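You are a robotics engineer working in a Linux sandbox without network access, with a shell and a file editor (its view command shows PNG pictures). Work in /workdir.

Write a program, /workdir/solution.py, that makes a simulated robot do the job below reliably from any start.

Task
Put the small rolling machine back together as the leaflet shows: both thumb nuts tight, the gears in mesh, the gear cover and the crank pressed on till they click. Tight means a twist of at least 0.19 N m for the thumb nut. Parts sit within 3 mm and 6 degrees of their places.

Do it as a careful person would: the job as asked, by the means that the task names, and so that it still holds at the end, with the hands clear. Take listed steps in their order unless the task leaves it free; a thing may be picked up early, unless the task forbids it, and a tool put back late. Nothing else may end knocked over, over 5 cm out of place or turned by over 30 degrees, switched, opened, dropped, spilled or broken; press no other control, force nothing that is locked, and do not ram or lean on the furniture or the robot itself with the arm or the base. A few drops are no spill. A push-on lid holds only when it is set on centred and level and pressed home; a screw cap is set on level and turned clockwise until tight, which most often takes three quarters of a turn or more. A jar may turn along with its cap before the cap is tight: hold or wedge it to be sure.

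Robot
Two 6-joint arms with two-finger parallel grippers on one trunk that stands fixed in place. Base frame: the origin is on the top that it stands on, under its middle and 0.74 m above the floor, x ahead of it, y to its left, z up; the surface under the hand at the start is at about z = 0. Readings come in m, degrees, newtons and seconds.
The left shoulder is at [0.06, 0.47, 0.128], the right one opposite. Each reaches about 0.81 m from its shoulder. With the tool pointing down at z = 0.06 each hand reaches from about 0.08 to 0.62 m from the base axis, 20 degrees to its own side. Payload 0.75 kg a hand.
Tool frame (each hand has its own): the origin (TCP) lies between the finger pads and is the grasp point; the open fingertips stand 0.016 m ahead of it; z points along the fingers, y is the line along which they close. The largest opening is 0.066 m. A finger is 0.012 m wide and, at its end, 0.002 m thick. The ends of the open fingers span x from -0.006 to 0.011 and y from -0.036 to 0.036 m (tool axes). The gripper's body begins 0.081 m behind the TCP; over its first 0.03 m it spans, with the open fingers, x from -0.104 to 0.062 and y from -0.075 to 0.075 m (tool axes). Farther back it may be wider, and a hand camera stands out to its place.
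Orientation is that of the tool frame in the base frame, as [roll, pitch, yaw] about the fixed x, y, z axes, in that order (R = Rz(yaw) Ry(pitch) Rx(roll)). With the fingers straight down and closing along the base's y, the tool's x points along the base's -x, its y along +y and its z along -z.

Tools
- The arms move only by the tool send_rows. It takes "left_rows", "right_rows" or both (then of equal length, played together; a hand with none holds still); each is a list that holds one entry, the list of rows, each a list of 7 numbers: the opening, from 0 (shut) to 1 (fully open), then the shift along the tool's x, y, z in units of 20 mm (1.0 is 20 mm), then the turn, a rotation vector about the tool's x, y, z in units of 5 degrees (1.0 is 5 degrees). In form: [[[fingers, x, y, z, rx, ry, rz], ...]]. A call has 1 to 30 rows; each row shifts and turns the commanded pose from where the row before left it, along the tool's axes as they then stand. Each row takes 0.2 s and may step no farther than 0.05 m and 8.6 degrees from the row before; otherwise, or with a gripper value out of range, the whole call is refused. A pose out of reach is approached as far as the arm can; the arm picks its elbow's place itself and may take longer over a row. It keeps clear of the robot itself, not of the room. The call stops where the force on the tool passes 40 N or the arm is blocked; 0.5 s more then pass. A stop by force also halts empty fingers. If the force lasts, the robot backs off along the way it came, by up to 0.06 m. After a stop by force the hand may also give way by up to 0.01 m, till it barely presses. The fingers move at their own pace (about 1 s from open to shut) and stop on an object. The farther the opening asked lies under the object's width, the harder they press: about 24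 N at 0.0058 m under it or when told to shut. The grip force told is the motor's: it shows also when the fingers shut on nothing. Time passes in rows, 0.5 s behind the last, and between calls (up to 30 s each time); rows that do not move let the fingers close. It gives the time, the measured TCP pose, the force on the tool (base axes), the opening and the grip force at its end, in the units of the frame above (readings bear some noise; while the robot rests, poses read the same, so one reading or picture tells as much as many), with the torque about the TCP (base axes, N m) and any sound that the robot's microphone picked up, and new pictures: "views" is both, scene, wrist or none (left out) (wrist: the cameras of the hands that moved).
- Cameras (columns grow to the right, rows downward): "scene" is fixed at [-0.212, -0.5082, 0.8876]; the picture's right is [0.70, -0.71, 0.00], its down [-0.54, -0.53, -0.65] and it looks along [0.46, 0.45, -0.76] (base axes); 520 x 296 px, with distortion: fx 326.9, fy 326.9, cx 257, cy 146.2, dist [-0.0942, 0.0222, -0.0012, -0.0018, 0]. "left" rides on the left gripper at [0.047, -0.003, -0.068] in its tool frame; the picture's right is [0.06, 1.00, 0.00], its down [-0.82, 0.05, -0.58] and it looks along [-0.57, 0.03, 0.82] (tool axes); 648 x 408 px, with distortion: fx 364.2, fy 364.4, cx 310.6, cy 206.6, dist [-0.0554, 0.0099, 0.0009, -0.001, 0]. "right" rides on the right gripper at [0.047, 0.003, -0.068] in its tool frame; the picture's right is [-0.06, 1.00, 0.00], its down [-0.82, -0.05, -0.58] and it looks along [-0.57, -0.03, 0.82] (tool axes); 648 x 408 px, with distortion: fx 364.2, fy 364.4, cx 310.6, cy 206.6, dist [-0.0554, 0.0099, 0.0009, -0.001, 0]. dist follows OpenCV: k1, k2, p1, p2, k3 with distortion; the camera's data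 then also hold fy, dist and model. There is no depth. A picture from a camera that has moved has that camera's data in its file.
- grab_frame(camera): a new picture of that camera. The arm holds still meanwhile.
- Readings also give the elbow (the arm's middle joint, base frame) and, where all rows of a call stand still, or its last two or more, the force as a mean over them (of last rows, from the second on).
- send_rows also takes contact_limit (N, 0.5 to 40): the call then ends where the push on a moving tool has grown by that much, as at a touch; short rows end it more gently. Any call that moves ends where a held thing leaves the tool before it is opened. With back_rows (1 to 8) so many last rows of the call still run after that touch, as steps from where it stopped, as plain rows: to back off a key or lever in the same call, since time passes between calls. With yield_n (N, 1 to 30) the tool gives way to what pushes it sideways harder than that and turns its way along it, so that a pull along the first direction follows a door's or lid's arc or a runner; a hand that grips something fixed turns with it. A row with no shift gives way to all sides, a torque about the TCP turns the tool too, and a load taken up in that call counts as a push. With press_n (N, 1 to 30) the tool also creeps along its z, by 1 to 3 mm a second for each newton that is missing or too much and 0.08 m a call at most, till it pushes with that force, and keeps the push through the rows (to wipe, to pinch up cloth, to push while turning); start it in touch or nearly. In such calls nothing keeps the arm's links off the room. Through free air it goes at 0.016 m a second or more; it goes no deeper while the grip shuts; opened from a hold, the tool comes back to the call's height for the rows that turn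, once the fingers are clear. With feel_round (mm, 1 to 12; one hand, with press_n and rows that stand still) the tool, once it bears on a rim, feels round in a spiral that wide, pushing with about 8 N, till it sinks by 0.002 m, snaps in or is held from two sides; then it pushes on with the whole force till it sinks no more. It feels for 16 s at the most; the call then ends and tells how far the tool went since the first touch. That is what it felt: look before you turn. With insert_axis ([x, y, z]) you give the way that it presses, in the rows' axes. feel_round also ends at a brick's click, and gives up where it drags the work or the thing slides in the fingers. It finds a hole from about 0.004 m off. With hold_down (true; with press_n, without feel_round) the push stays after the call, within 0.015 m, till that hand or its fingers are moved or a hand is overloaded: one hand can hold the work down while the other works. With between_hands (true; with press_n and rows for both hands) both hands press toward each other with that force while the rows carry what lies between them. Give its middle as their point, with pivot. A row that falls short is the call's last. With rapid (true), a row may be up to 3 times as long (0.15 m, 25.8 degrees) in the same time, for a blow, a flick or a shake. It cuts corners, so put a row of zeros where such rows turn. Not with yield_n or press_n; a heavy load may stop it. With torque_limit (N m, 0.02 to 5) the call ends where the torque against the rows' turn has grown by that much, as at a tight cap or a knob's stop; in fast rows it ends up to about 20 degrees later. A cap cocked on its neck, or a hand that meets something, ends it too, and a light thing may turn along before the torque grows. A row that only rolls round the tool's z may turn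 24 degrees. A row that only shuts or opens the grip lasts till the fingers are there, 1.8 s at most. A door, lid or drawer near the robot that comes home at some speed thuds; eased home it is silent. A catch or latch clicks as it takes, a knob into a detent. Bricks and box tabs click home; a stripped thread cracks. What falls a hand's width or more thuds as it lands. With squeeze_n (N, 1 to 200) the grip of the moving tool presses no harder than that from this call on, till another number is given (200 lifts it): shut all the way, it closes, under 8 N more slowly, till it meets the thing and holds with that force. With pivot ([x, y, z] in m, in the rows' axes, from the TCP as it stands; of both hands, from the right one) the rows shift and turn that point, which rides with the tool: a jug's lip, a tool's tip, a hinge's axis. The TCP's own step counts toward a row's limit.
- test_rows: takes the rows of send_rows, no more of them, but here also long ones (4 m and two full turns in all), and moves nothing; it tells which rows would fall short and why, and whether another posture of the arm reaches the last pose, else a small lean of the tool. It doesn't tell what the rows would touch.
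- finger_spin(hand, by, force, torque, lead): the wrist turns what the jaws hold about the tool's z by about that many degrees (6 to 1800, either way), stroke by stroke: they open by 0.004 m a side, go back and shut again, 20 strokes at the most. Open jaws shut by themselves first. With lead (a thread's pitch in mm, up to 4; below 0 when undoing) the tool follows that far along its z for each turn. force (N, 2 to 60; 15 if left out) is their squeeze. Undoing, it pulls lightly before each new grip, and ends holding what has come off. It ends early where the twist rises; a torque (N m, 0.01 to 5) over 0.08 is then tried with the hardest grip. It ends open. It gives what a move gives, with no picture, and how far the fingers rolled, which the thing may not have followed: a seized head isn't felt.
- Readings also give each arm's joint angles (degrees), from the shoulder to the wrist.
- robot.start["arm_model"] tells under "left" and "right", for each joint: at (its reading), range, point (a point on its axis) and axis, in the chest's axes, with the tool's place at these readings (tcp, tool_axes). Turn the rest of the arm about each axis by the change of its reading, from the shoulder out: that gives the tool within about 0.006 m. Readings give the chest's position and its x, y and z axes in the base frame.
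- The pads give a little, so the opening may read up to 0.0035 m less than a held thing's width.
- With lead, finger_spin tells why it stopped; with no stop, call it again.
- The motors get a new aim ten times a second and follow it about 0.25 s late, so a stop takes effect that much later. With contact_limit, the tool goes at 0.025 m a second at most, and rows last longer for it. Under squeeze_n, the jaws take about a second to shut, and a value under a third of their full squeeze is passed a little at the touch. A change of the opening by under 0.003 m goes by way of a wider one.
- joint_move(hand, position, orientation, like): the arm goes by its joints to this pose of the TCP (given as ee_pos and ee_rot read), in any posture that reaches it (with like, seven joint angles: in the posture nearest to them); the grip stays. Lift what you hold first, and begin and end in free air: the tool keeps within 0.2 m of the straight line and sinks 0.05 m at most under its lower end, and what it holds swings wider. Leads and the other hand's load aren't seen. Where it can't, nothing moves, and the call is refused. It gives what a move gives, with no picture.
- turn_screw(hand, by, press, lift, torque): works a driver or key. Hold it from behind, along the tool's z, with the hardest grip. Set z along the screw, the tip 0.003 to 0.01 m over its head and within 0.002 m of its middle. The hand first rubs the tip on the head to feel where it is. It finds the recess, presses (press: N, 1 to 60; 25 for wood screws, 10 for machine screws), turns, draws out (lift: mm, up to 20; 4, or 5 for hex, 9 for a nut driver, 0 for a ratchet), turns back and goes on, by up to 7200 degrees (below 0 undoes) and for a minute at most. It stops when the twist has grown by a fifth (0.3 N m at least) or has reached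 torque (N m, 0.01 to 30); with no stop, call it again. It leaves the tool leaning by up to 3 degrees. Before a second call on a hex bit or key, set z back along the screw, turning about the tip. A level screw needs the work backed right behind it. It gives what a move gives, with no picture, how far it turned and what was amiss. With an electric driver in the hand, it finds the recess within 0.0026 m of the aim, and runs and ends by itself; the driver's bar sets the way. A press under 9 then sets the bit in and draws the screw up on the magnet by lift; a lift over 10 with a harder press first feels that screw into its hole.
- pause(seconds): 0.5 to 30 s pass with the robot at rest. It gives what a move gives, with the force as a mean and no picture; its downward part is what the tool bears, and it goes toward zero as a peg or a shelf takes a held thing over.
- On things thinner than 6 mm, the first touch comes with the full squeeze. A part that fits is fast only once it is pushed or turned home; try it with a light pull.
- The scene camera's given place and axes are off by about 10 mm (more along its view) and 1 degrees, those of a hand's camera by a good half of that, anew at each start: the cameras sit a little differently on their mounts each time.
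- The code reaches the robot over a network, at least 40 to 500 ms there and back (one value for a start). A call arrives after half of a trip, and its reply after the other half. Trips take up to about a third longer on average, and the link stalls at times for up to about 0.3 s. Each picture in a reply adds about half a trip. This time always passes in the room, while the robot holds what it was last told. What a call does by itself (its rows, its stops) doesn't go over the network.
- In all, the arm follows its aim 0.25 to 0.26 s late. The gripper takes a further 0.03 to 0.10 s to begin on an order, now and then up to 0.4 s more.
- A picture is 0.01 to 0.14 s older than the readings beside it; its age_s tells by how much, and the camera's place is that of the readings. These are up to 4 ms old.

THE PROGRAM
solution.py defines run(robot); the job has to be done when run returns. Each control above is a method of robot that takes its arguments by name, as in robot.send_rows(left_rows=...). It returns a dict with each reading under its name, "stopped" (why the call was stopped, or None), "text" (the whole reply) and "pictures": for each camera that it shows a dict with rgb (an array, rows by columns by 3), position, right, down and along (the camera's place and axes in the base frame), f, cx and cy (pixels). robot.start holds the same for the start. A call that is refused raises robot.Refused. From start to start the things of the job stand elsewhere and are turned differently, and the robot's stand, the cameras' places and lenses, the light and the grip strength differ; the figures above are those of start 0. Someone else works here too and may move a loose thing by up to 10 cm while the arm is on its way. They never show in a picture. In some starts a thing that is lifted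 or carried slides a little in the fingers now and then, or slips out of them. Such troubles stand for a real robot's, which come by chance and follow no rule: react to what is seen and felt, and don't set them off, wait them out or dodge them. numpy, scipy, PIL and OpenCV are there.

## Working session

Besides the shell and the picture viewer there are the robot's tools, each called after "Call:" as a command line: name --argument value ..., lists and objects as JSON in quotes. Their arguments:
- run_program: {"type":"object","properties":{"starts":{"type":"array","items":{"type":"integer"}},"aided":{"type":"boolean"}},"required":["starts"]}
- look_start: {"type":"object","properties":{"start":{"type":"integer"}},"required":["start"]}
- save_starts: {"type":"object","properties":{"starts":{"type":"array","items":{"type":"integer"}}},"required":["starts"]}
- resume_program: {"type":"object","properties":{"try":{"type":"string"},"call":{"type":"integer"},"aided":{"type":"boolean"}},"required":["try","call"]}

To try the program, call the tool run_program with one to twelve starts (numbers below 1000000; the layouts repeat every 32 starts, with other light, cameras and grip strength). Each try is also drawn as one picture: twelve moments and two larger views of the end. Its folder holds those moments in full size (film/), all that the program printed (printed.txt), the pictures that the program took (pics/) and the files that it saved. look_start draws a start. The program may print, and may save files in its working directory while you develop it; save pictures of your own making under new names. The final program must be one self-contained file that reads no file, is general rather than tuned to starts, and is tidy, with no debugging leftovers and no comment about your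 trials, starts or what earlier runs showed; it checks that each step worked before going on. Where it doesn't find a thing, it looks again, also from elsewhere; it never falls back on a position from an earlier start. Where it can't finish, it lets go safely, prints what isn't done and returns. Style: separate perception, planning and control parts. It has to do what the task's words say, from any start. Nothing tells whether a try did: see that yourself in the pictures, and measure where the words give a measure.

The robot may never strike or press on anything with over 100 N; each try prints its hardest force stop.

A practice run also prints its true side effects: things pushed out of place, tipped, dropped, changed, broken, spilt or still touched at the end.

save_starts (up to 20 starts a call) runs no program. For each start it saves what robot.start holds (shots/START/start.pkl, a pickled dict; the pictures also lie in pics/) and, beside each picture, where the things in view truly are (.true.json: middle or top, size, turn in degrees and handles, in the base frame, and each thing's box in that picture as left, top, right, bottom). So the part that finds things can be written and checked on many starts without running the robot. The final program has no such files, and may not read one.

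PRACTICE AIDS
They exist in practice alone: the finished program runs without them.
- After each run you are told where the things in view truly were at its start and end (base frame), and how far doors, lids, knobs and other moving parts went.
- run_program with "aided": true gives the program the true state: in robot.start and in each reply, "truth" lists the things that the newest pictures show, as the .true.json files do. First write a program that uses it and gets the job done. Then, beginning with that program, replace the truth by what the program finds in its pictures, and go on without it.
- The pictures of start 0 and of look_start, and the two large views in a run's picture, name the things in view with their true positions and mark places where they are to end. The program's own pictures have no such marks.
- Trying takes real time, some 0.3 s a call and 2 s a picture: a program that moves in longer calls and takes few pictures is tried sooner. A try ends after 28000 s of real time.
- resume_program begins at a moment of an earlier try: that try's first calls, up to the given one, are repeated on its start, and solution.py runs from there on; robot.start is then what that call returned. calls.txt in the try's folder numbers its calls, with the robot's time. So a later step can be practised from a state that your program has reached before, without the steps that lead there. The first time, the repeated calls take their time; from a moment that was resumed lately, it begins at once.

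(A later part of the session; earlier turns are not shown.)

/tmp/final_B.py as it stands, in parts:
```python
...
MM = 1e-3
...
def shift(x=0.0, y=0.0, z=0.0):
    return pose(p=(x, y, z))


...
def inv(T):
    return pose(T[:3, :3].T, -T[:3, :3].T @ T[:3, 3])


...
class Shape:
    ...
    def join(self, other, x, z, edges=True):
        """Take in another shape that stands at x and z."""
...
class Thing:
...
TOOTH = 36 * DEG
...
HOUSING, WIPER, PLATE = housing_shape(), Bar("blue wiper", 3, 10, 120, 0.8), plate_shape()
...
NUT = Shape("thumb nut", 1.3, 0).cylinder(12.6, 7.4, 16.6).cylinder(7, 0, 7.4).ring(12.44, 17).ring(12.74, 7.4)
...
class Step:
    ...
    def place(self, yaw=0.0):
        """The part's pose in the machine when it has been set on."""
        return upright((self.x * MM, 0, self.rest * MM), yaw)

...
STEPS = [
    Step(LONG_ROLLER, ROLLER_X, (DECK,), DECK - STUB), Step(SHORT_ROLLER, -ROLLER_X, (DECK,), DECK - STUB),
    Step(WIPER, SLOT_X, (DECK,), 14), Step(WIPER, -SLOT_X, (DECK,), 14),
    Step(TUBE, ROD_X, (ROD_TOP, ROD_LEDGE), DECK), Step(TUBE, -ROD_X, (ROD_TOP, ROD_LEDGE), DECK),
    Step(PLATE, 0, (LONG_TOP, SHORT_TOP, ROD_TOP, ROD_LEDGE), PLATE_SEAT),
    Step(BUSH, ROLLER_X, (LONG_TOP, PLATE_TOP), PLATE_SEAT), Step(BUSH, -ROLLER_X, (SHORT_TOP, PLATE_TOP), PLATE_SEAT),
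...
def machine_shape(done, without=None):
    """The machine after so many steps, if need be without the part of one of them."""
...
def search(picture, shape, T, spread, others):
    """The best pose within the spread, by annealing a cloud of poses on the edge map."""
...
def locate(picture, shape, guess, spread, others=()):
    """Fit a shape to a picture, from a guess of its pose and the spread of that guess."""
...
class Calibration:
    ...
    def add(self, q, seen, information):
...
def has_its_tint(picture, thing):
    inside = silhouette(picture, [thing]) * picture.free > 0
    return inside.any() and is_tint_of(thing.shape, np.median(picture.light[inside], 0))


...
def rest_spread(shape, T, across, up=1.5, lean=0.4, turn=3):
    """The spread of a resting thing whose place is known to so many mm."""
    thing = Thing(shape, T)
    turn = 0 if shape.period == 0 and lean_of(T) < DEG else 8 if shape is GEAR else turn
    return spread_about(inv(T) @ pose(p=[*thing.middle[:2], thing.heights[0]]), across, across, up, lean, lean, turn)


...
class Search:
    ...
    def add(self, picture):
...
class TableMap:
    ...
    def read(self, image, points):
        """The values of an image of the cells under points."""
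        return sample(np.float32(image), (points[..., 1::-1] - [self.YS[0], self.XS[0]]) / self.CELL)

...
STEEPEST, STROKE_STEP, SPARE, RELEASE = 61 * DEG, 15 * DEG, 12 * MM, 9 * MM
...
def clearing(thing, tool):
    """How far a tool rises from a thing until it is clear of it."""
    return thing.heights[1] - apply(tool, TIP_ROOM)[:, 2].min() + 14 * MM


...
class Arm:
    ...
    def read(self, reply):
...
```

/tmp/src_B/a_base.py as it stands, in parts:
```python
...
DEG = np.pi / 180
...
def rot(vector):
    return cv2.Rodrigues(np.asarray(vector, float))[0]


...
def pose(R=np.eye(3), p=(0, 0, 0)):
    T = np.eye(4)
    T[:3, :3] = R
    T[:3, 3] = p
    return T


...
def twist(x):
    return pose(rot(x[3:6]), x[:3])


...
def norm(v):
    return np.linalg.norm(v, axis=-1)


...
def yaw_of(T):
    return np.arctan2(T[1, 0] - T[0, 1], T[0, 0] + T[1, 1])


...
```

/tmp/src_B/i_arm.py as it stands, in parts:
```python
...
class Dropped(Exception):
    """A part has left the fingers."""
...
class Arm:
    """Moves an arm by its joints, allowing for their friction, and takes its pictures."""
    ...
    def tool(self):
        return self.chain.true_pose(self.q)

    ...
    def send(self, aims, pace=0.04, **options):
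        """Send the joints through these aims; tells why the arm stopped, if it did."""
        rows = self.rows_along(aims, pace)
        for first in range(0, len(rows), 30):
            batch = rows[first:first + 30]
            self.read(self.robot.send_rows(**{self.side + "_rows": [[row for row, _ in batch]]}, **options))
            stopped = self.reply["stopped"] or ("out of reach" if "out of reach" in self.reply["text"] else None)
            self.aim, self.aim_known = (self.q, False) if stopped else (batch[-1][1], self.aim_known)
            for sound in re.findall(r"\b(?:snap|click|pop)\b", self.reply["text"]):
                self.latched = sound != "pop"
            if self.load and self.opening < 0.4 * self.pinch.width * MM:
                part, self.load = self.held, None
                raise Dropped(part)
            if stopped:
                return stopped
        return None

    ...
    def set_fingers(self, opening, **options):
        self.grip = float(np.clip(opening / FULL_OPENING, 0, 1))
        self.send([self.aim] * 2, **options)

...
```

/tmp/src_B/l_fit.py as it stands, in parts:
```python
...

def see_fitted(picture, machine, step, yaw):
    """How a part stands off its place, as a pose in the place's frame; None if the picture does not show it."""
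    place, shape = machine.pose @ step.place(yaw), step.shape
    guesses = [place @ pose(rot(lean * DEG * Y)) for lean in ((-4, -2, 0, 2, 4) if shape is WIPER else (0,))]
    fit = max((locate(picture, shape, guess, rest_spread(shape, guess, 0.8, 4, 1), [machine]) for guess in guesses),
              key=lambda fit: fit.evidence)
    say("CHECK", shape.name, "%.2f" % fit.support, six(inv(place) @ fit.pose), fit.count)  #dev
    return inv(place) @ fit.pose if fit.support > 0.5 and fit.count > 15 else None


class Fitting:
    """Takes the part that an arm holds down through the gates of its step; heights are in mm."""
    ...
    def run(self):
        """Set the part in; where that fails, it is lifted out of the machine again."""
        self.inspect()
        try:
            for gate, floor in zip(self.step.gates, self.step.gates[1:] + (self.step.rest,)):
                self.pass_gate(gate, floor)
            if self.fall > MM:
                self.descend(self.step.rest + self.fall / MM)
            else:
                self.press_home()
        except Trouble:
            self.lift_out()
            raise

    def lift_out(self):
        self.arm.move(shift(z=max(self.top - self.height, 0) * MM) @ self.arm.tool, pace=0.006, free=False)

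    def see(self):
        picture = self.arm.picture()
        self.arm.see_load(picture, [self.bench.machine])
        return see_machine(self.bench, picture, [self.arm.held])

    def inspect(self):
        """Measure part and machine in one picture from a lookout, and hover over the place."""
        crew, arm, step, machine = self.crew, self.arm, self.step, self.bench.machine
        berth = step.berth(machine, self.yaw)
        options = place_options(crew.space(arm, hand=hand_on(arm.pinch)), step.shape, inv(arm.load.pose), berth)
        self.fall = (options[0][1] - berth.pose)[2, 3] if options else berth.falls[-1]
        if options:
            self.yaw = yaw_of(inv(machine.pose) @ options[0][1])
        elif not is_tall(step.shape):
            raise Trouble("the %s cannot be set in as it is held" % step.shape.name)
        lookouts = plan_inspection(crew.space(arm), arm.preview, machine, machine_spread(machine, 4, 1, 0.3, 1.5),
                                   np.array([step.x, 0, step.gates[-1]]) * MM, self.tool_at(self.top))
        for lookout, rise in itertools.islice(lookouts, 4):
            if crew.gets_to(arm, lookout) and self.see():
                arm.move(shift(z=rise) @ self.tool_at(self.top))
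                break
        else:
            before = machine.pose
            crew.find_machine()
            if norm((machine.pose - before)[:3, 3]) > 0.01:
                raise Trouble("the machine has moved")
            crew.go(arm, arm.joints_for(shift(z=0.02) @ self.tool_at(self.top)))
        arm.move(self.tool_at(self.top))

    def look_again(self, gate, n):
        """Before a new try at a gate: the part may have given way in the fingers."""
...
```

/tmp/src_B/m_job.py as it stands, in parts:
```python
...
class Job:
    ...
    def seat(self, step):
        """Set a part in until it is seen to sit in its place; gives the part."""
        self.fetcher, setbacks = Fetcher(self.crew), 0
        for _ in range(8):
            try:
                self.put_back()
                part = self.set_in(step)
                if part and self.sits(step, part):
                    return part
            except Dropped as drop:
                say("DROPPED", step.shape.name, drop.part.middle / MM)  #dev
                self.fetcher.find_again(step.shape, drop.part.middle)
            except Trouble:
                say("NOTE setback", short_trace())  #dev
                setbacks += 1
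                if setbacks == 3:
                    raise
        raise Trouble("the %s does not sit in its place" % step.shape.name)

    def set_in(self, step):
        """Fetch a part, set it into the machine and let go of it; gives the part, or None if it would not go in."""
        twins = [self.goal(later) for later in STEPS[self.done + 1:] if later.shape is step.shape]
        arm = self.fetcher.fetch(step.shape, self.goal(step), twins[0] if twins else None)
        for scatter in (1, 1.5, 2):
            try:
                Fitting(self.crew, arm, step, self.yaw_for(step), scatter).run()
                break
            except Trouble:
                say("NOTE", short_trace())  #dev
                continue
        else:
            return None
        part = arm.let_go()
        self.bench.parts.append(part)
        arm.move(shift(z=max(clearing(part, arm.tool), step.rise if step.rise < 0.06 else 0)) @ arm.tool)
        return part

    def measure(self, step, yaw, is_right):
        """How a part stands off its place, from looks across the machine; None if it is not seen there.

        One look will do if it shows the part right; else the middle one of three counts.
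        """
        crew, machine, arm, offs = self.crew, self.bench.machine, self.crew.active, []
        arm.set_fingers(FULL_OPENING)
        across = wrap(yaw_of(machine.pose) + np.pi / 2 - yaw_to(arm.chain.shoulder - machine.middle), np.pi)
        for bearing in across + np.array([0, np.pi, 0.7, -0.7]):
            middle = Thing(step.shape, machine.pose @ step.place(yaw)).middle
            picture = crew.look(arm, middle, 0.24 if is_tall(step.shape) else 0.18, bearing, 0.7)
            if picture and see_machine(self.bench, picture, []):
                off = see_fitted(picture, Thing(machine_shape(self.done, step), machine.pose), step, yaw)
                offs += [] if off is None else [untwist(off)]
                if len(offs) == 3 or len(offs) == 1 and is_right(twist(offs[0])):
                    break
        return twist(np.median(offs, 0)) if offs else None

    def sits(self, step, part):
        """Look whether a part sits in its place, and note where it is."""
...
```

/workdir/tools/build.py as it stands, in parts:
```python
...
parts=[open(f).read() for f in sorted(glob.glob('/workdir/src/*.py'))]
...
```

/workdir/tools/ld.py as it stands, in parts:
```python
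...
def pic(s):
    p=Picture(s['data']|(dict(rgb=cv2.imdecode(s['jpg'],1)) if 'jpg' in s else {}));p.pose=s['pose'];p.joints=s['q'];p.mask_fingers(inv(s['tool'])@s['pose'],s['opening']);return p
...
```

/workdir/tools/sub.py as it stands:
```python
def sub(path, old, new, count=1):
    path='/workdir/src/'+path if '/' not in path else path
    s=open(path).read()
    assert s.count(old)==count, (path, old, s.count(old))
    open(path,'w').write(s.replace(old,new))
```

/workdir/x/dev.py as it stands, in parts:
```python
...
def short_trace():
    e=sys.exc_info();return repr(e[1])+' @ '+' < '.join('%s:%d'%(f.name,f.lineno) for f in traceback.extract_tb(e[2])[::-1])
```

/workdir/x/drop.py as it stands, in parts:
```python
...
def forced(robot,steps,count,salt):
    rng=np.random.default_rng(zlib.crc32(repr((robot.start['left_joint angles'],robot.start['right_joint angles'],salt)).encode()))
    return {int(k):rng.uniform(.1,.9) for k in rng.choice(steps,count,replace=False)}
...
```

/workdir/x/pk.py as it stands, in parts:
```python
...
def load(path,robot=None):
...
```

```bash
cd /workdir; python - <<'E'
exec(open('/workdir/tools/ld.py').read())
S=pickle.load(open('/workdir/runs/056_start34/shots.pkl','rb'))
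import collections
print(collections.Counter(s['tag'] for s in S))
for s in S[20:60]: print(s['i'],s['tag'],[(f[0],[o[0] for o in f[4]][:2]) for f in s['fits']][:3])
E
```

```text
Counter({'see_machine': 48, 'sees': 42, 'see': 34, '': 29, 'see_load': 23, '<genexpr>': 12})
20 <genexpr> [('side plate', []), ('side plate', [])]
21  []
22  []
23  []
24  []
25  []
26  []
27  []
28  []
29 sees [('long roller', ['foot of an arm', 'crank'])]
30 sees [('long roller', ['foot of an arm', 'crank'])]
31 see_load [('long roller', [])]
32 see_machine [('long roller', ['end housing']), ('end housing', ['long roller', 'side plate'])]
33 see_machine [('end housing', ['side plate', 'brass gear'])]
34 sees [('short roller', ['foot of an arm', 'spacer tube'])]
35 sees [('short roller', ['foot of an arm', 'spacer tube'])]
36 see_load [('short roller', [])]
37 see_machine [('short roller', ['machine1']), ('machine1', ['short roller', 'side plate'])]
38 see_machine [('machine1', ['side plate', 'brass gear'])]
39 sees [('blue wiper', ['foot of an arm', 'crank'])]
40 sees [('blue wiper', ['foot of an arm', 'crank'])]
41 see_load [('blue wiper', [])]
42 see_machine [('blue wiper', ['machine2']), ('machine2', ['blue wiper', 'side plate'])]
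43 see_machine [('machine2', ['side plate', 'brass gear'])]
44 see_machine [('machine3', ['side plate', 'brass gear'])]
45 sees [('blue wiper', ['foot of an arm', 'crank'])]
46 sees [('blue wiper', ['foot of an arm', 'crank'])]
47 see_load [('blue wiper', [])]
48 see_machine [('blue wiper', ['machine3']), ('machine3', ['blue wiper', 'side plate'])]
49 see_machine [('blue wiper', ['machine3']), ('machine3', ['blue wiper', 'side plate'])]
50 see_machine [('blue wiper', ['machine3']), ('machine3', ['blue wiper', 'side plate'])]
51 see_machine [('machine3', ['side plate', 'brass gear'])]
52 see_machine [('machine4', ['side plate', 'brass gear'])]
53 sees [('spacer tube', ['nylon bush', 'spacer tube'])]
54 sees [('spacer tube', ['nylon bush', 'spacer tube'])]
55 see_load [('spacer tube', [])]
56 see_machine [('spacer tube', ['machine4']), ('machine4', ['spacer tube', 'side plate'])]
57 see_machine [('machine4', ['side plate', 'brass gear'])]
58 sees [('spacer tube', ['foot of an arm', 'nylon bush'])]
59 sees [('spacer tube', ['foot of an arm', 'nylon bush'])]
```

```bash
cd /workdir; cat > tools/t_absent.py <<'E'
# support of a part's fit where it is present (own check picture) and absent (check picture of the step before)
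exec(open('/workdir/tools/ld.py').read())
import collections,re
res=collections.defaultdict(lambda:([],[]))
for d in sys.argv[1:]:
    S=pickle.load(open('/workdir/runs/%s/shots.pkl'%d,'rb'));L=open('/workdir/runs/%s/log.txt'%d).read().split('\n');last={};i=0
    for a,b in zip(L,L[1:]):
        m=re.search(r'STATE step (\d+)',a)
        if m: i=int(m[1])
        if 'see_machine' in a and ' CHECK ' in b and i<15 and ('machine%d '%i in a or i==0): last[i]=int(a.split()[2])
    for i,n in last.items():
        s=S[n];p=pic(s);M=s['fits'][-1][2]
        for absent,k in ((0,i),(1,i+1)):
            if k>14: continue
            step=STEPS[k];machine=Thing(machine_shape(k),M);place=M@step.place(TOOTH/2*(k==12))
            g=[shift(z=(h-step.rest)*MM)@place for h in (step.seat if step.shape is NUT and not absent else step.rest,*step.gates)]
            f=max((locate(p,step.shape,T,rest_spread(step.shape,T,.8,4,1),[machine]) for T in g),key=lambda f:f.evidence)
            if f.count>15: res[k][absent].append('%.2f/%d%s'%(f.support,round((inv(place)@f.pose)[2,3]/MM),'' if has_its_tint(p,Thing(step.shape,f.pose)) else '!'))
for k in sorted(res): print(k,STEPS[k].shape.name,'\n   here',' '.join(sorted(res[k][0])),'\n   gone',' '.join(sorted(res[k][1])))
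E
time python tools/t_absent.py 056_start34 056_start38 056_start39 056_start41 056_start49 056_start51 056_start66 055_start82
```

```text
0 long roller 
   here 0.73/-1 0.78/1 0.79/1 0.81/0 0.83/0 0.84/1 0.87/-1 0.92/0 
   gone 
1 short roller 
   here 0.63/2 0.65/0 0.70/0 0.73/1 0.74/0 0.79/0 0.85/1 0.86/0 
   gone 0.16/-11 0.24/12 0.27/16 0.27/8 0.28/14! 0.33/14 0.35/22 0.36/13
2 blue wiper 
   here 0.69/1 0.75/2 0.82/-2 0.82/0 0.88/0 0.91/1 0.94/1 0.95/4 
   gone 0.26/0! 0.27/0! 0.30/1! 0.34/20! 0.38/-4! 0.38/15! 0.38/20! 0.50/-1!
3 blue wiper 
   here 0.73/1 0.83/-1 0.86/1 0.87/0 0.89/2 0.97/1 0.97/1 0.97/1 
   gone 0.24/-4! 0.24/9! 0.29/0! 0.34/18 0.39/18! 0.39/4! 0.41/5! 0.45/-6!
4 spacer tube 
   here 0.83/-1 0.85/0 0.87/-1 0.88/-3 0.88/0 0.90/0 0.92/-1 0.93/0 
   gone 0.31/114! 0.33/135! 0.35/122! 0.35/135! 0.37/117! 0.38/117!
5 spacer tube 
   here 0.83/-1 0.85/-1 0.87/-1 0.88/-1 0.88/0 0.88/0 0.90/0 0.95/-1 
   gone 0.25/7 0.34/1 0.36/-11 0.38/113! 0.39/141! 0.42/121! 0.46/109
6 side plate 
   here 0.82/1 0.88/0 0.89/0 0.91/1 0.94/1 0.98/1 0.99/-1 0.99/2 
   gone 0.29/-5! 0.38/34 0.39/30 0.39/32 0.40/37 0.43/34 0.45/35! 0.47/32
7 nylon bush 
   here 0.88/0 0.89/0 0.90/-3 0.90/0 0.93/0 0.96/0 0.96/0 0.97/0 
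   gone 0.19/-4 0.22/-3 0.25/-7 0.30/-4 0.33/-5 0.40/51 0.41/51 0.44/53
8 nylon bush 
   here 0.85/0 0.88/1 0.89/0 0.90/-2 0.91/-1 0.92/1 0.97/0 0.98/0 
   gone 0.18/-4 0.28/-4 0.28/4 0.30/-3 0.33/-3 0.35/27 0.37/-3
9 thumb nut 
   here 0.75/-2 0.78/-2 0.79/-2 0.86/-2 0.89/-1 0.90/-2 0.91/-2 0.92/-2 
   gone 0.20/-13 0.20/9! 0.22/-13 0.23/-9 0.25/1! 0.28/-10 0.30/1!
10 thumb nut 
   here 0.78/-2 0.78/-2 0.80/-1 0.81/-1 0.82/-3 0.84/-2 0.84/-3 0.86/-3 
   gone 0.25/0! 0.28/-8 0.37/-3 0.42/-1
11 brass gear 
   here 0.69/0 0.71/0 0.72/0 0.77/1 0.79/-1! 0.79/0 0.82/0 0.86/0 
   gone 0.21/1! 0.23/10! 0.26/8! 0.27/9! 0.33/10! 0.34/32! 0.37/27!
12 brass gear 
   here 0.75/0 0.83/1 0.84/0! 0.84/1 0.84/1 0.86/0 0.86/1 0.88/1 
   gone 0.23/5! 0.25/17! 0.25/4! 0.28/10! 0.30/10! 0.32/12! 0.32/17! 0.32/8!
13 gear cover 
   here 0.83/0 0.89/0 0.91/0 0.93/0 0.94/-1 0.95/0 0.95/0 0.97/0 
   gone 0.23/-8! 0.24/3! 0.29/25! 0.35/28! 0.38/6! 0.40/9! 0.41/-11! 0.43/10!
14 crank 
   here 0.70/2 0.70/3 0.74/1 0.74/2 0.75/2 0.77/2 0.77/2 0.79/1 
   gone 0.24/-8 0.24/-9 0.26/25! 0.32/7! 0.36/10 0.39/30! 0.39/8 0.42/25!
real	0m21.299s
user	0m21.462s
sys	0m0.771s
```

```bash
cd /workdir; cat > /tmp/ed.py <<'E'
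exec(open('tools/sub.py').read())
sub('i_arm.py','''            if self.load and self.opening < 0.4 * self.pinch.width * MM:
''','''            if self.load and (self.opening < 0.4 * self.pinch.width * MM or "left the tool" in (stopped or "")):
''')
sub('l_fit.py','''def see_fitted(picture, machine, step, yaw):
    """How a part stands off its place, as a pose in the place's frame; None if the picture does not show it."""
    place, shape = machine.pose @ step.place(yaw), step.shape
    guesses = [place @ pose(rot(lean * DEG * Y)) for lean in ((-4, -2, 0, 2, 4) if shape is WIPER else (0,))]
    fit = max((locate(picture, shape, guess, rest_spread(shape, guess, 0.8, 4, 1), [machine]) for guess in guesses),
              key=lambda fit: fit.evidence)
''','''def see_fitted(picture, machine, step, yaw, gates):
    """How a part stands off its place, as a pose in the place's frame; None if the picture does not show it.

    It is also looked for on these gates, at which it may hang askew.
    """
    place, shape = machine.pose @ step.place(yaw), step.shape
    guesses = [(place @ pose(rot(lean * DEG * Y)), 1) for lean in ((-4, -2, 0, 2, 4) if shape is WIPER else (0,))]
    guesses += [(place @ shift(z=(gate - step.rest) * MM), 5) for gate in gates]
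    fit = max((locate(picture, shape, guess, rest_spread(shape, guess, 0.8, 4, lean), [machine])
               for guess, lean in guesses), key=lambda fit: fit.evidence)
''')
sub('m_job.py','''                part = self.set_in(step)
                if part and self.sits(step, part):
                    return part
''','''                part = self.set_in(step)
                if part:
                    return part
''')
sub('m_job.py','''        """Fetch a part, set it into the machine and let go of it; gives the part, or None if it would not go in."""
''','''        """Fetch a part, set it into the machine and let go of it; gives the part if it then sits there."""
''')
sub('m_job.py','''                break
            except Trouble:
                say("NOTE", short_trace())  #dev
                continue
        else:
            return None
        part = arm.let_go()
        self.bench.parts.append(part)
        arm.move(shift(z=max(clearing(part, arm.tool), step.rise if step.rise < 0.06 else 0)) @ arm.tool)
        return part

    def measure(self, step, yaw, is_right):
        """How a part stands off its place, from looks across the machine; None if it is not seen there.

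        One look will do if it shows the part right; else the middle one of three counts.
        """
        crew, machine, arm, offs = self.crew, self.bench.machine, self.crew.active, []
''','''            except Trouble:
                say("NOTE", short_trace())  #dev
                continue
            except Dropped as drop:
                return self.after_slip(arm, step, drop)
            part = arm.let_go()
            self.leave(arm, step, part)
            return part if self.sits(step, part) else None
        return None

    def leave(self, arm, step, part):
        """Enter a part where it was left in the machine, and lift the open fingers off it."""
        self.bench.parts.append(part)
        arm.move(shift(z=max(clearing(part, arm.tool), step.rise if step.rise < 0.06 else 0)) @ arm.tool)

    def after_slip(self, arm, step, drop):
        """A part that slips out over its place may land in it, or hang on its way there; gives it if it sits."""
        part, machine = drop.part, self.bench.machine
        if norm((part.pose - machine.pose @ step.place())[:2, 3]) < 0.02:
            arm.set_fingers(arm.pinch.width * MM + RELEASE)
            self.leave(arm, step, part)
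            yaw = yaw_of(inv(machine.pose) @ part.pose)
            off = self.measure(step, yaw, lambda _: False, step.gates, least=2)
            say("NOTE landed" if off is not None else "NOTE gone", off is not None and six(off))  #dev
            if off is not None:
                part.pose = machine.pose @ step.place(yaw) @ off
                return part if off[2, 3] < 3.5 * MM and self.sits(step, part) else None
            self.bench.parts.remove(part)
        raise drop

    def measure(self, step, yaw, is_right, gates=(), least=1):
        """How a part stands off its place, from looks across the machine; None if too few of them show it there.

        One look will do if it shows the part right; else the middle one of three counts.
        """
        crew, machine, arm, offs = self.crew, self.bench.machine, self.crew.active, []
''')
sub('m_job.py','''machine.pose), step, yaw)
''','''machine.pose), step, yaw, gates)
''')
sub('m_job.py','''        return twist(np.median(offs, 0)) if offs else None
''','''        return twist(np.median(offs, 0)) if len(offs) >= least else None
''')
E
python /tmp/ed.py; grep -n "class Trouble" -A3 src/a_base.py
cat > x/slip.py <<'E'
# forced slips while a part is being set in (after drop.py)
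PLAN=(range(7,15),0,2)
SL=dict(rng=None,count=None,done=set())
_inspect=Fitting.inspect
def inspect(s):
    global STOP
    if SL['rng'] is None:
        h=zlib.crc32(repr(TAP[0].start['left_joint angles']).encode());SL['rng']=np.random.default_rng(h+SALT)
        SL['late']=s.bench.machine.pose[0,3]>LATE;STOP=15 if SL['late'] else 9
    _inspect(s);k=JOB[0].done;rng=SL['rng']
    if k not in SL['done'] and (k>=6 or not SL['late']) and rng.random()<.8:
        SL['height']=rng.uniform(max(s.step.rest+4,s.step.gates[-1]-25),s.top+1);SL['fit']=s
    SL['done'].add(k)
Fitting.inspect=inspect
_move=Arm.move
def move(arm,T,*a,**k):
    f=SL.get('fit')
    if f and arm.load and f.height<SL['height']:
        SL['fit']=None;h=f.height;load,arm.load=arm.load,None;part=Thing(load.shape,arm.tool@load.pose)
        arm.set_fingers(arm.opening+4*MM);arm.set_fingers(0);say('NOTE slip%.0f'%h);arm.aim,arm.aim_known=arm.aim,False
        raise Dropped(part)
    return _move(arm,T,*a,**k)
Arm.move=move
_let=Arm.let_go
def let_go(arm): SL['fit']=None;return _let(arm)
Arm.let_go=let_go
SALT=0;LATE=.22;STOP=15
E
python tools/build.py pk dev drop slip
```

```text
23:class Trouble(Exception):
24-    """A step did not work out."""
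25-
26-
3334 lines
```

```bash
cd /workdir; ls; ls src x tools; wc -l src/* solution.py
```

```text
pics
runs
shots
solution.py
src
start0
tools
v
x
src:
a_base.py
b_shapes.py
c_kit.py
d_vision.py
e_scan.py
f_bench.py
g_plan.py
h_grasp.py
i_arm.py
j_crew.py
k_fetch.py
l_fit.py
m_job.py

tools:
build.py
cal18.py
cal18b.py
col.py
core.py
crops.py
d1.py
d2.py
d3.py
feas.py
fell.py
fellv.py
fingers.py
fits.py
gears.py
held.py
hmove.py
hous.py
kin.py
lay.py
layplot.py
ld.py
lint.py
mont.py
moved.py
nuts.py
nutturn.py
pecks.py
plot.py
sl.py
sm.py
sub.py
t_absent.py
t_cal.py
t_crank.py
t_end.py
t_fall.py
t_false.py
t_free.py
t_insp.py
t_insp2.py
t_insp3.py
t_insp4.py
t_load.py
t_lost.py
t_lost2.py
t_r2.py
t_rough.py
t_scan.py
t_search.py
t_shove.py
t_track.py
t_wip.py
wip.py
xlib.py

x:
blind.py
dev.py
drop.py
e1.py
e10.py
e11.py
e12.py
e13.py
e14.py
e15.py
e16.py
e17.py
e18.py
e2.py
e3.py
e4.py
e5.py
e6.py
e7.py
e8.py
e9.py
lab.py
pk.py
slip.py
   197 src/a_base.py
   245 src/b_shapes.py
   226 src/c_kit.py
   343 src/d_vision.py
   392 src/e_scan.py
    28 src/f_bench.py
   216 src/g_plan.py
   318 src/h_grasp.py
   192 src/i_arm.py
   308 src/j_crew.py
   222 src/k_fetch.py
   313 src/l_fit.py
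   174 src/m_job.py
  3334 solution.py
  6508 total
```

```bash
cd /workdir; diff -ru /tmp/src_B src; cat x/slip.py; cat x/drop.py | head -80
```

```text
diff -ru /tmp/src_B/i_arm.py src/i_arm.py
--- /tmp/src_B/i_arm.py	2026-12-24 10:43:12.804119721 +0000
+++ src/i_arm.py	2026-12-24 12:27:17.074029193 +0000
@@ -108,7 +108,7 @@
             self.aim, self.aim_known = (self.q, False) if stopped else (batch[-1][1], self.aim_known)
             for sound in re.findall(r"\b(?:snap|click|pop)\b", self.reply["text"]):
                 self.latched = sound != "pop"
-            if self.load and self.opening < 0.4 * self.pinch.width * MM:
+            if self.load and (self.opening < 0.4 * self.pinch.width * MM or "left the tool" in (stopped or "")):
                 part, self.load = self.held, None
                 raise Dropped(part)
             if stopped:
diff -ru /tmp/src_B/l_fit.py src/l_fit.py
--- /tmp/src_B/l_fit.py	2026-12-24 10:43:12.804242961 +0000
+++ src/l_fit.py	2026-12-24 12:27:17.074360873 +0000
@@ -21,12 +21,16 @@
     return False
 
 
-def see_fitted(picture, machine, step, yaw):
-    """How a part stands off its place, as a pose in the place's frame; None if the picture does not show it."""
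+def see_fitted(picture, machine, step, yaw, gates):
+    """How a part stands off its place, as a pose in the place's frame; None if the picture does not show it.
+
+    It is also looked for on these gates, at which it may hang askew.
+    """
     place, shape = machine.pose @ step.place(yaw), step.shape
-    guesses = [place @ pose(rot(lean * DEG * Y)) for lean in ((-4, -2, 0, 2, 4) if shape is WIPER else (0,))]
-    fit = max((locate(picture, shape, guess, rest_spread(shape, guess, 0.8, 4, 1), [machine]) for guess in guesses),
-              key=lambda fit: fit.evidence)
+    guesses = [(place @ pose(rot(lean * DEG * Y)), 1) for lean in ((-4, -2, 0, 2, 4) if shape is WIPER else (0,))]
+    guesses += [(place @ shift(z=(gate - step.rest) * MM), 5) for gate in gates]
+    fit = max((locate(picture, shape, guess, rest_spread(shape, guess, 0.8, 4, lean), [machine])
+               for guess, lean in guesses), key=lambda fit: fit.evidence)
     say("CHECK", shape.name, "%.2f" % fit.support, six(inv(place) @ fit.pose), fit.count)  #dev
     return inv(place) @ fit.pose if fit.support > 0.5 and fit.count > 15 else None
 
diff -ru /tmp/src_B/m_job.py src/m_job.py
--- /tmp/src_B/m_job.py	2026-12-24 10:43:12.804293611 +0000
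+++ src/m_job.py	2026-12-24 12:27:17.074684973 +0000
@@ -47,7 +47,7 @@
             try:
                 self.put_back()
                 part = self.set_in(step)
-                if part and self.sits(step, part):
+                if part:
                     return part
             except Dropped as drop:
                 say("DROPPED", step.shape.name, drop.part.middle / MM)  #dev
@@ -60,25 +60,44 @@
         raise Trouble("the %s does not sit in its place" % step.shape.name)
 
     def set_in(self, step):
-        """Fetch a part, set it into the machine and let go of it; gives the part, or None if it would not go in."""
+        """Fetch a part, set it into the machine and let go of it; gives the part if it then sits there."""
         twins = [self.goal(later) for later in STEPS[self.done + 1:] if later.shape is step.shape]
         arm = self.fetcher.fetch(step.shape, self.goal(step), twins[0] if twins else None)
         for scatter in (1, 1.5, 2):
             try:
                 Fitting(self.crew, arm, step, self.yaw_for(step), scatter).run()
-                break
             except Trouble:
                 say("NOTE", short_trace())  #dev
                 continue
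-        else:
-            return None
-        part = arm.let_go()
+            except Dropped as drop:
+                return self.after_slip(arm, step, drop)
+            part = arm.let_go()
+            self.leave(arm, step, part)
+            return part if self.sits(step, part) else None
+        return None
+
+    def leave(self, arm, step, part):
+        """Enter a part where it was left in the machine, and lift the open fingers off it."""
         self.bench.parts.append(part)
         arm.move(shift(z=max(clearing(part, arm.tool), step.rise if step.rise < 0.06 else 0)) @ arm.tool)
-        return part
 
-    def measure(self, step, yaw, is_right):
-        """How a part stands off its place, from looks across the machine; None if it is not seen there.
+    def after_slip(self, arm, step, drop):
+        """A part that slips out over its place may land in it, or hang on its way there; gives it if it sits."""
+        part, machine = drop.part, self.bench.machine
+        if norm((part.pose - machine.pose @ step.place())[:2, 3]) < 0.02:
+            arm.set_fingers(arm.pinch.width * MM + RELEASE)
+            self.leave(arm, step, part)
+            yaw = yaw_of(inv(machine.pose) @ part.pose)
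+            off = self.measure(step, yaw, lambda _: False, step.gates, least=2)
+            say("NOTE landed" if off is not None else "NOTE gone", off is not None and six(off))  #dev
+            if off is not None:
+                part.pose = machine.pose @ step.place(yaw) @ off
+                return part if off[2, 3] < 3.5 * MM and self.sits(step, part) else None
+            self.bench.parts.remove(part)
+        raise drop
+
+    def measure(self, step, yaw, is_right, gates=(), least=1):
+        """How a part stands off its place, from looks across the machine; None if too few of them show it there.
 
         One look will do if it shows the part right; else the middle one of three counts.
         """
@@ -89,11 +108,11 @@
             middle = Thing(step.shape, machine.pose @ step.place(yaw)).middle
             picture = crew.look(arm, middle, 0.24 if is_tall(step.shape) else 0.18, bearing, 0.7)
             if picture and see_machine(self.bench, picture, []):
-                off = see_fitted(picture, Thing(machine_shape(self.done, step), machine.pose), step, yaw)
+                off = see_fitted(picture, Thing(machine_shape(self.done, step), machine.pose), step, yaw, gates)
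                 offs += [] if off is None else [untwist(off)]
                 if len(offs) == 3 or len(offs) == 1 and is_right(twist(offs[0])):
                     break
-        return twist(np.median(offs, 0)) if offs else None
+        return twist(np.median(offs, 0)) if len(offs) >= least else None
 
     def sits(self, step, part):
         """Look whether a part sits in its place, and note where it is."""
# forced slips while a part is being set in (after drop.py)
PLAN=(range(7,15),0,2)
SL=dict(rng=None,count=None,done=set())
_inspect=Fitting.inspect
def inspect(s):
    global STOP
    if SL['rng'] is None:
        h=zlib.crc32(repr(TAP[0].start['left_joint angles']).encode());SL['rng']=np.random.default_rng(h+SALT)
        SL['late']=s.bench.machine.pose[0,3]>LATE;STOP=15 if SL['late'] else 9
    _inspect(s);k=JOB[0].done;rng=SL['rng']
    if k not in SL['done'] and (k>=6 or not SL['late']) and rng.random()<.8:
        SL['height']=rng.uniform(max(s.step.rest+4,s.step.gates[-1]-25),s.top+1);SL['fit']=s
    SL['done'].add(k)
Fitting.inspect=inspect
_move=Arm.move
def move(arm,T,*a,**k):
    f=SL.get('fit')
    if f and arm.load and f.height<SL['height']:
        SL['fit']=None;h=f.height;load,arm.load=arm.load,None;part=Thing(load.shape,arm.tool@load.pose)
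        arm.set_fingers(arm.opening+4*MM);arm.set_fingers(0);say('NOTE slip%.0f'%h);arm.aim,arm.aim_known=arm.aim,False
        raise Dropped(part)
    return _move(arm,T,*a,**k)
Arm.move=move
_let=Arm.let_go
def let_go(arm): SL['fit']=None;return _let(arm)
Arm.let_go=let_go
SALT=0;LATE=.22;STOP=15
# forced slips while a part is carried
import zlib
def forced(robot,steps,count,salt):
    rng=np.random.default_rng(zlib.crc32(repr((robot.start['left_joint angles'],robot.start['right_joint angles'],salt)).encode()))
    return {int(k):rng.uniform(.1,.9) for k in rng.choice(steps,count,replace=False)}
DROPS={};JOB=[None]
_go=Crew.go
def go(s,arm,q):
    if arm.load and JOB[0].done in DROPS:
        f=DROPS.pop(JOB[0].done)
        if s.active is s.other(arm): s.park(s.active)
        s.active=arm;space=s.space(arm);route=space.route(arm.q,q,14*MM) or space.route(arm.q,q,5*MM)
        path=np.array([arm.q]+list(route));d=np.r_[0,np.cumsum([travel(a,b) for a,b in zip(path,path[1:])])]
        at=lambda t: np.array([np.interp(t*d[-1],d,path[:,j]) for j in range(6)])
        arm.follow([at(t) for t in np.linspace(0,f,8)[1:]]);load=arm.load;arm.load=None
        arm.grip=(arm.opening+6*MM)/FULL_OPENING;arm.follow([at(t) for t in np.linspace(f,min(f+.08,1),3)[1:]])
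        arm.set_fingers(0);part=Thing(load.shape,arm.tool@load.pose);say('FORCED','%.2f'%f,part.middle/MM);arm.aim_known=False
        raise Dropped(part)
    return _go(s,arm,q)
Crew.go=go
class Enough(BaseException): pass
_do=Job.do
def do(s,step):
    if s.done>=STOP: raise Enough()
    return _do(s,step)
Job.do=do
def run(robot):
    if RESUME:
        job,n,truth=load(RESUME,Tap(robot));TAP[0].n=n
        for a in job.crew.arms: a.read(robot.start)
    else: job=Job(Tap(robot))
    JOB[0]=job;DROPS.update(forced(robot,*PLAN));say('PLAN',DROPS)
    try:
        job.assemble() if RESUME else job.run()
        say('RESULT done')
    except Enough: say('RESULT enough')
    except Exception:
        say('RESULT failed at',job.done,short_trace());keep(job,'failed')
    try: job.stand_clear()
    except Exception: say('CLEAR',short_trace())
    finish()
RESUME=None
PLAN=(range(7,15),2,2);STOP=15
```

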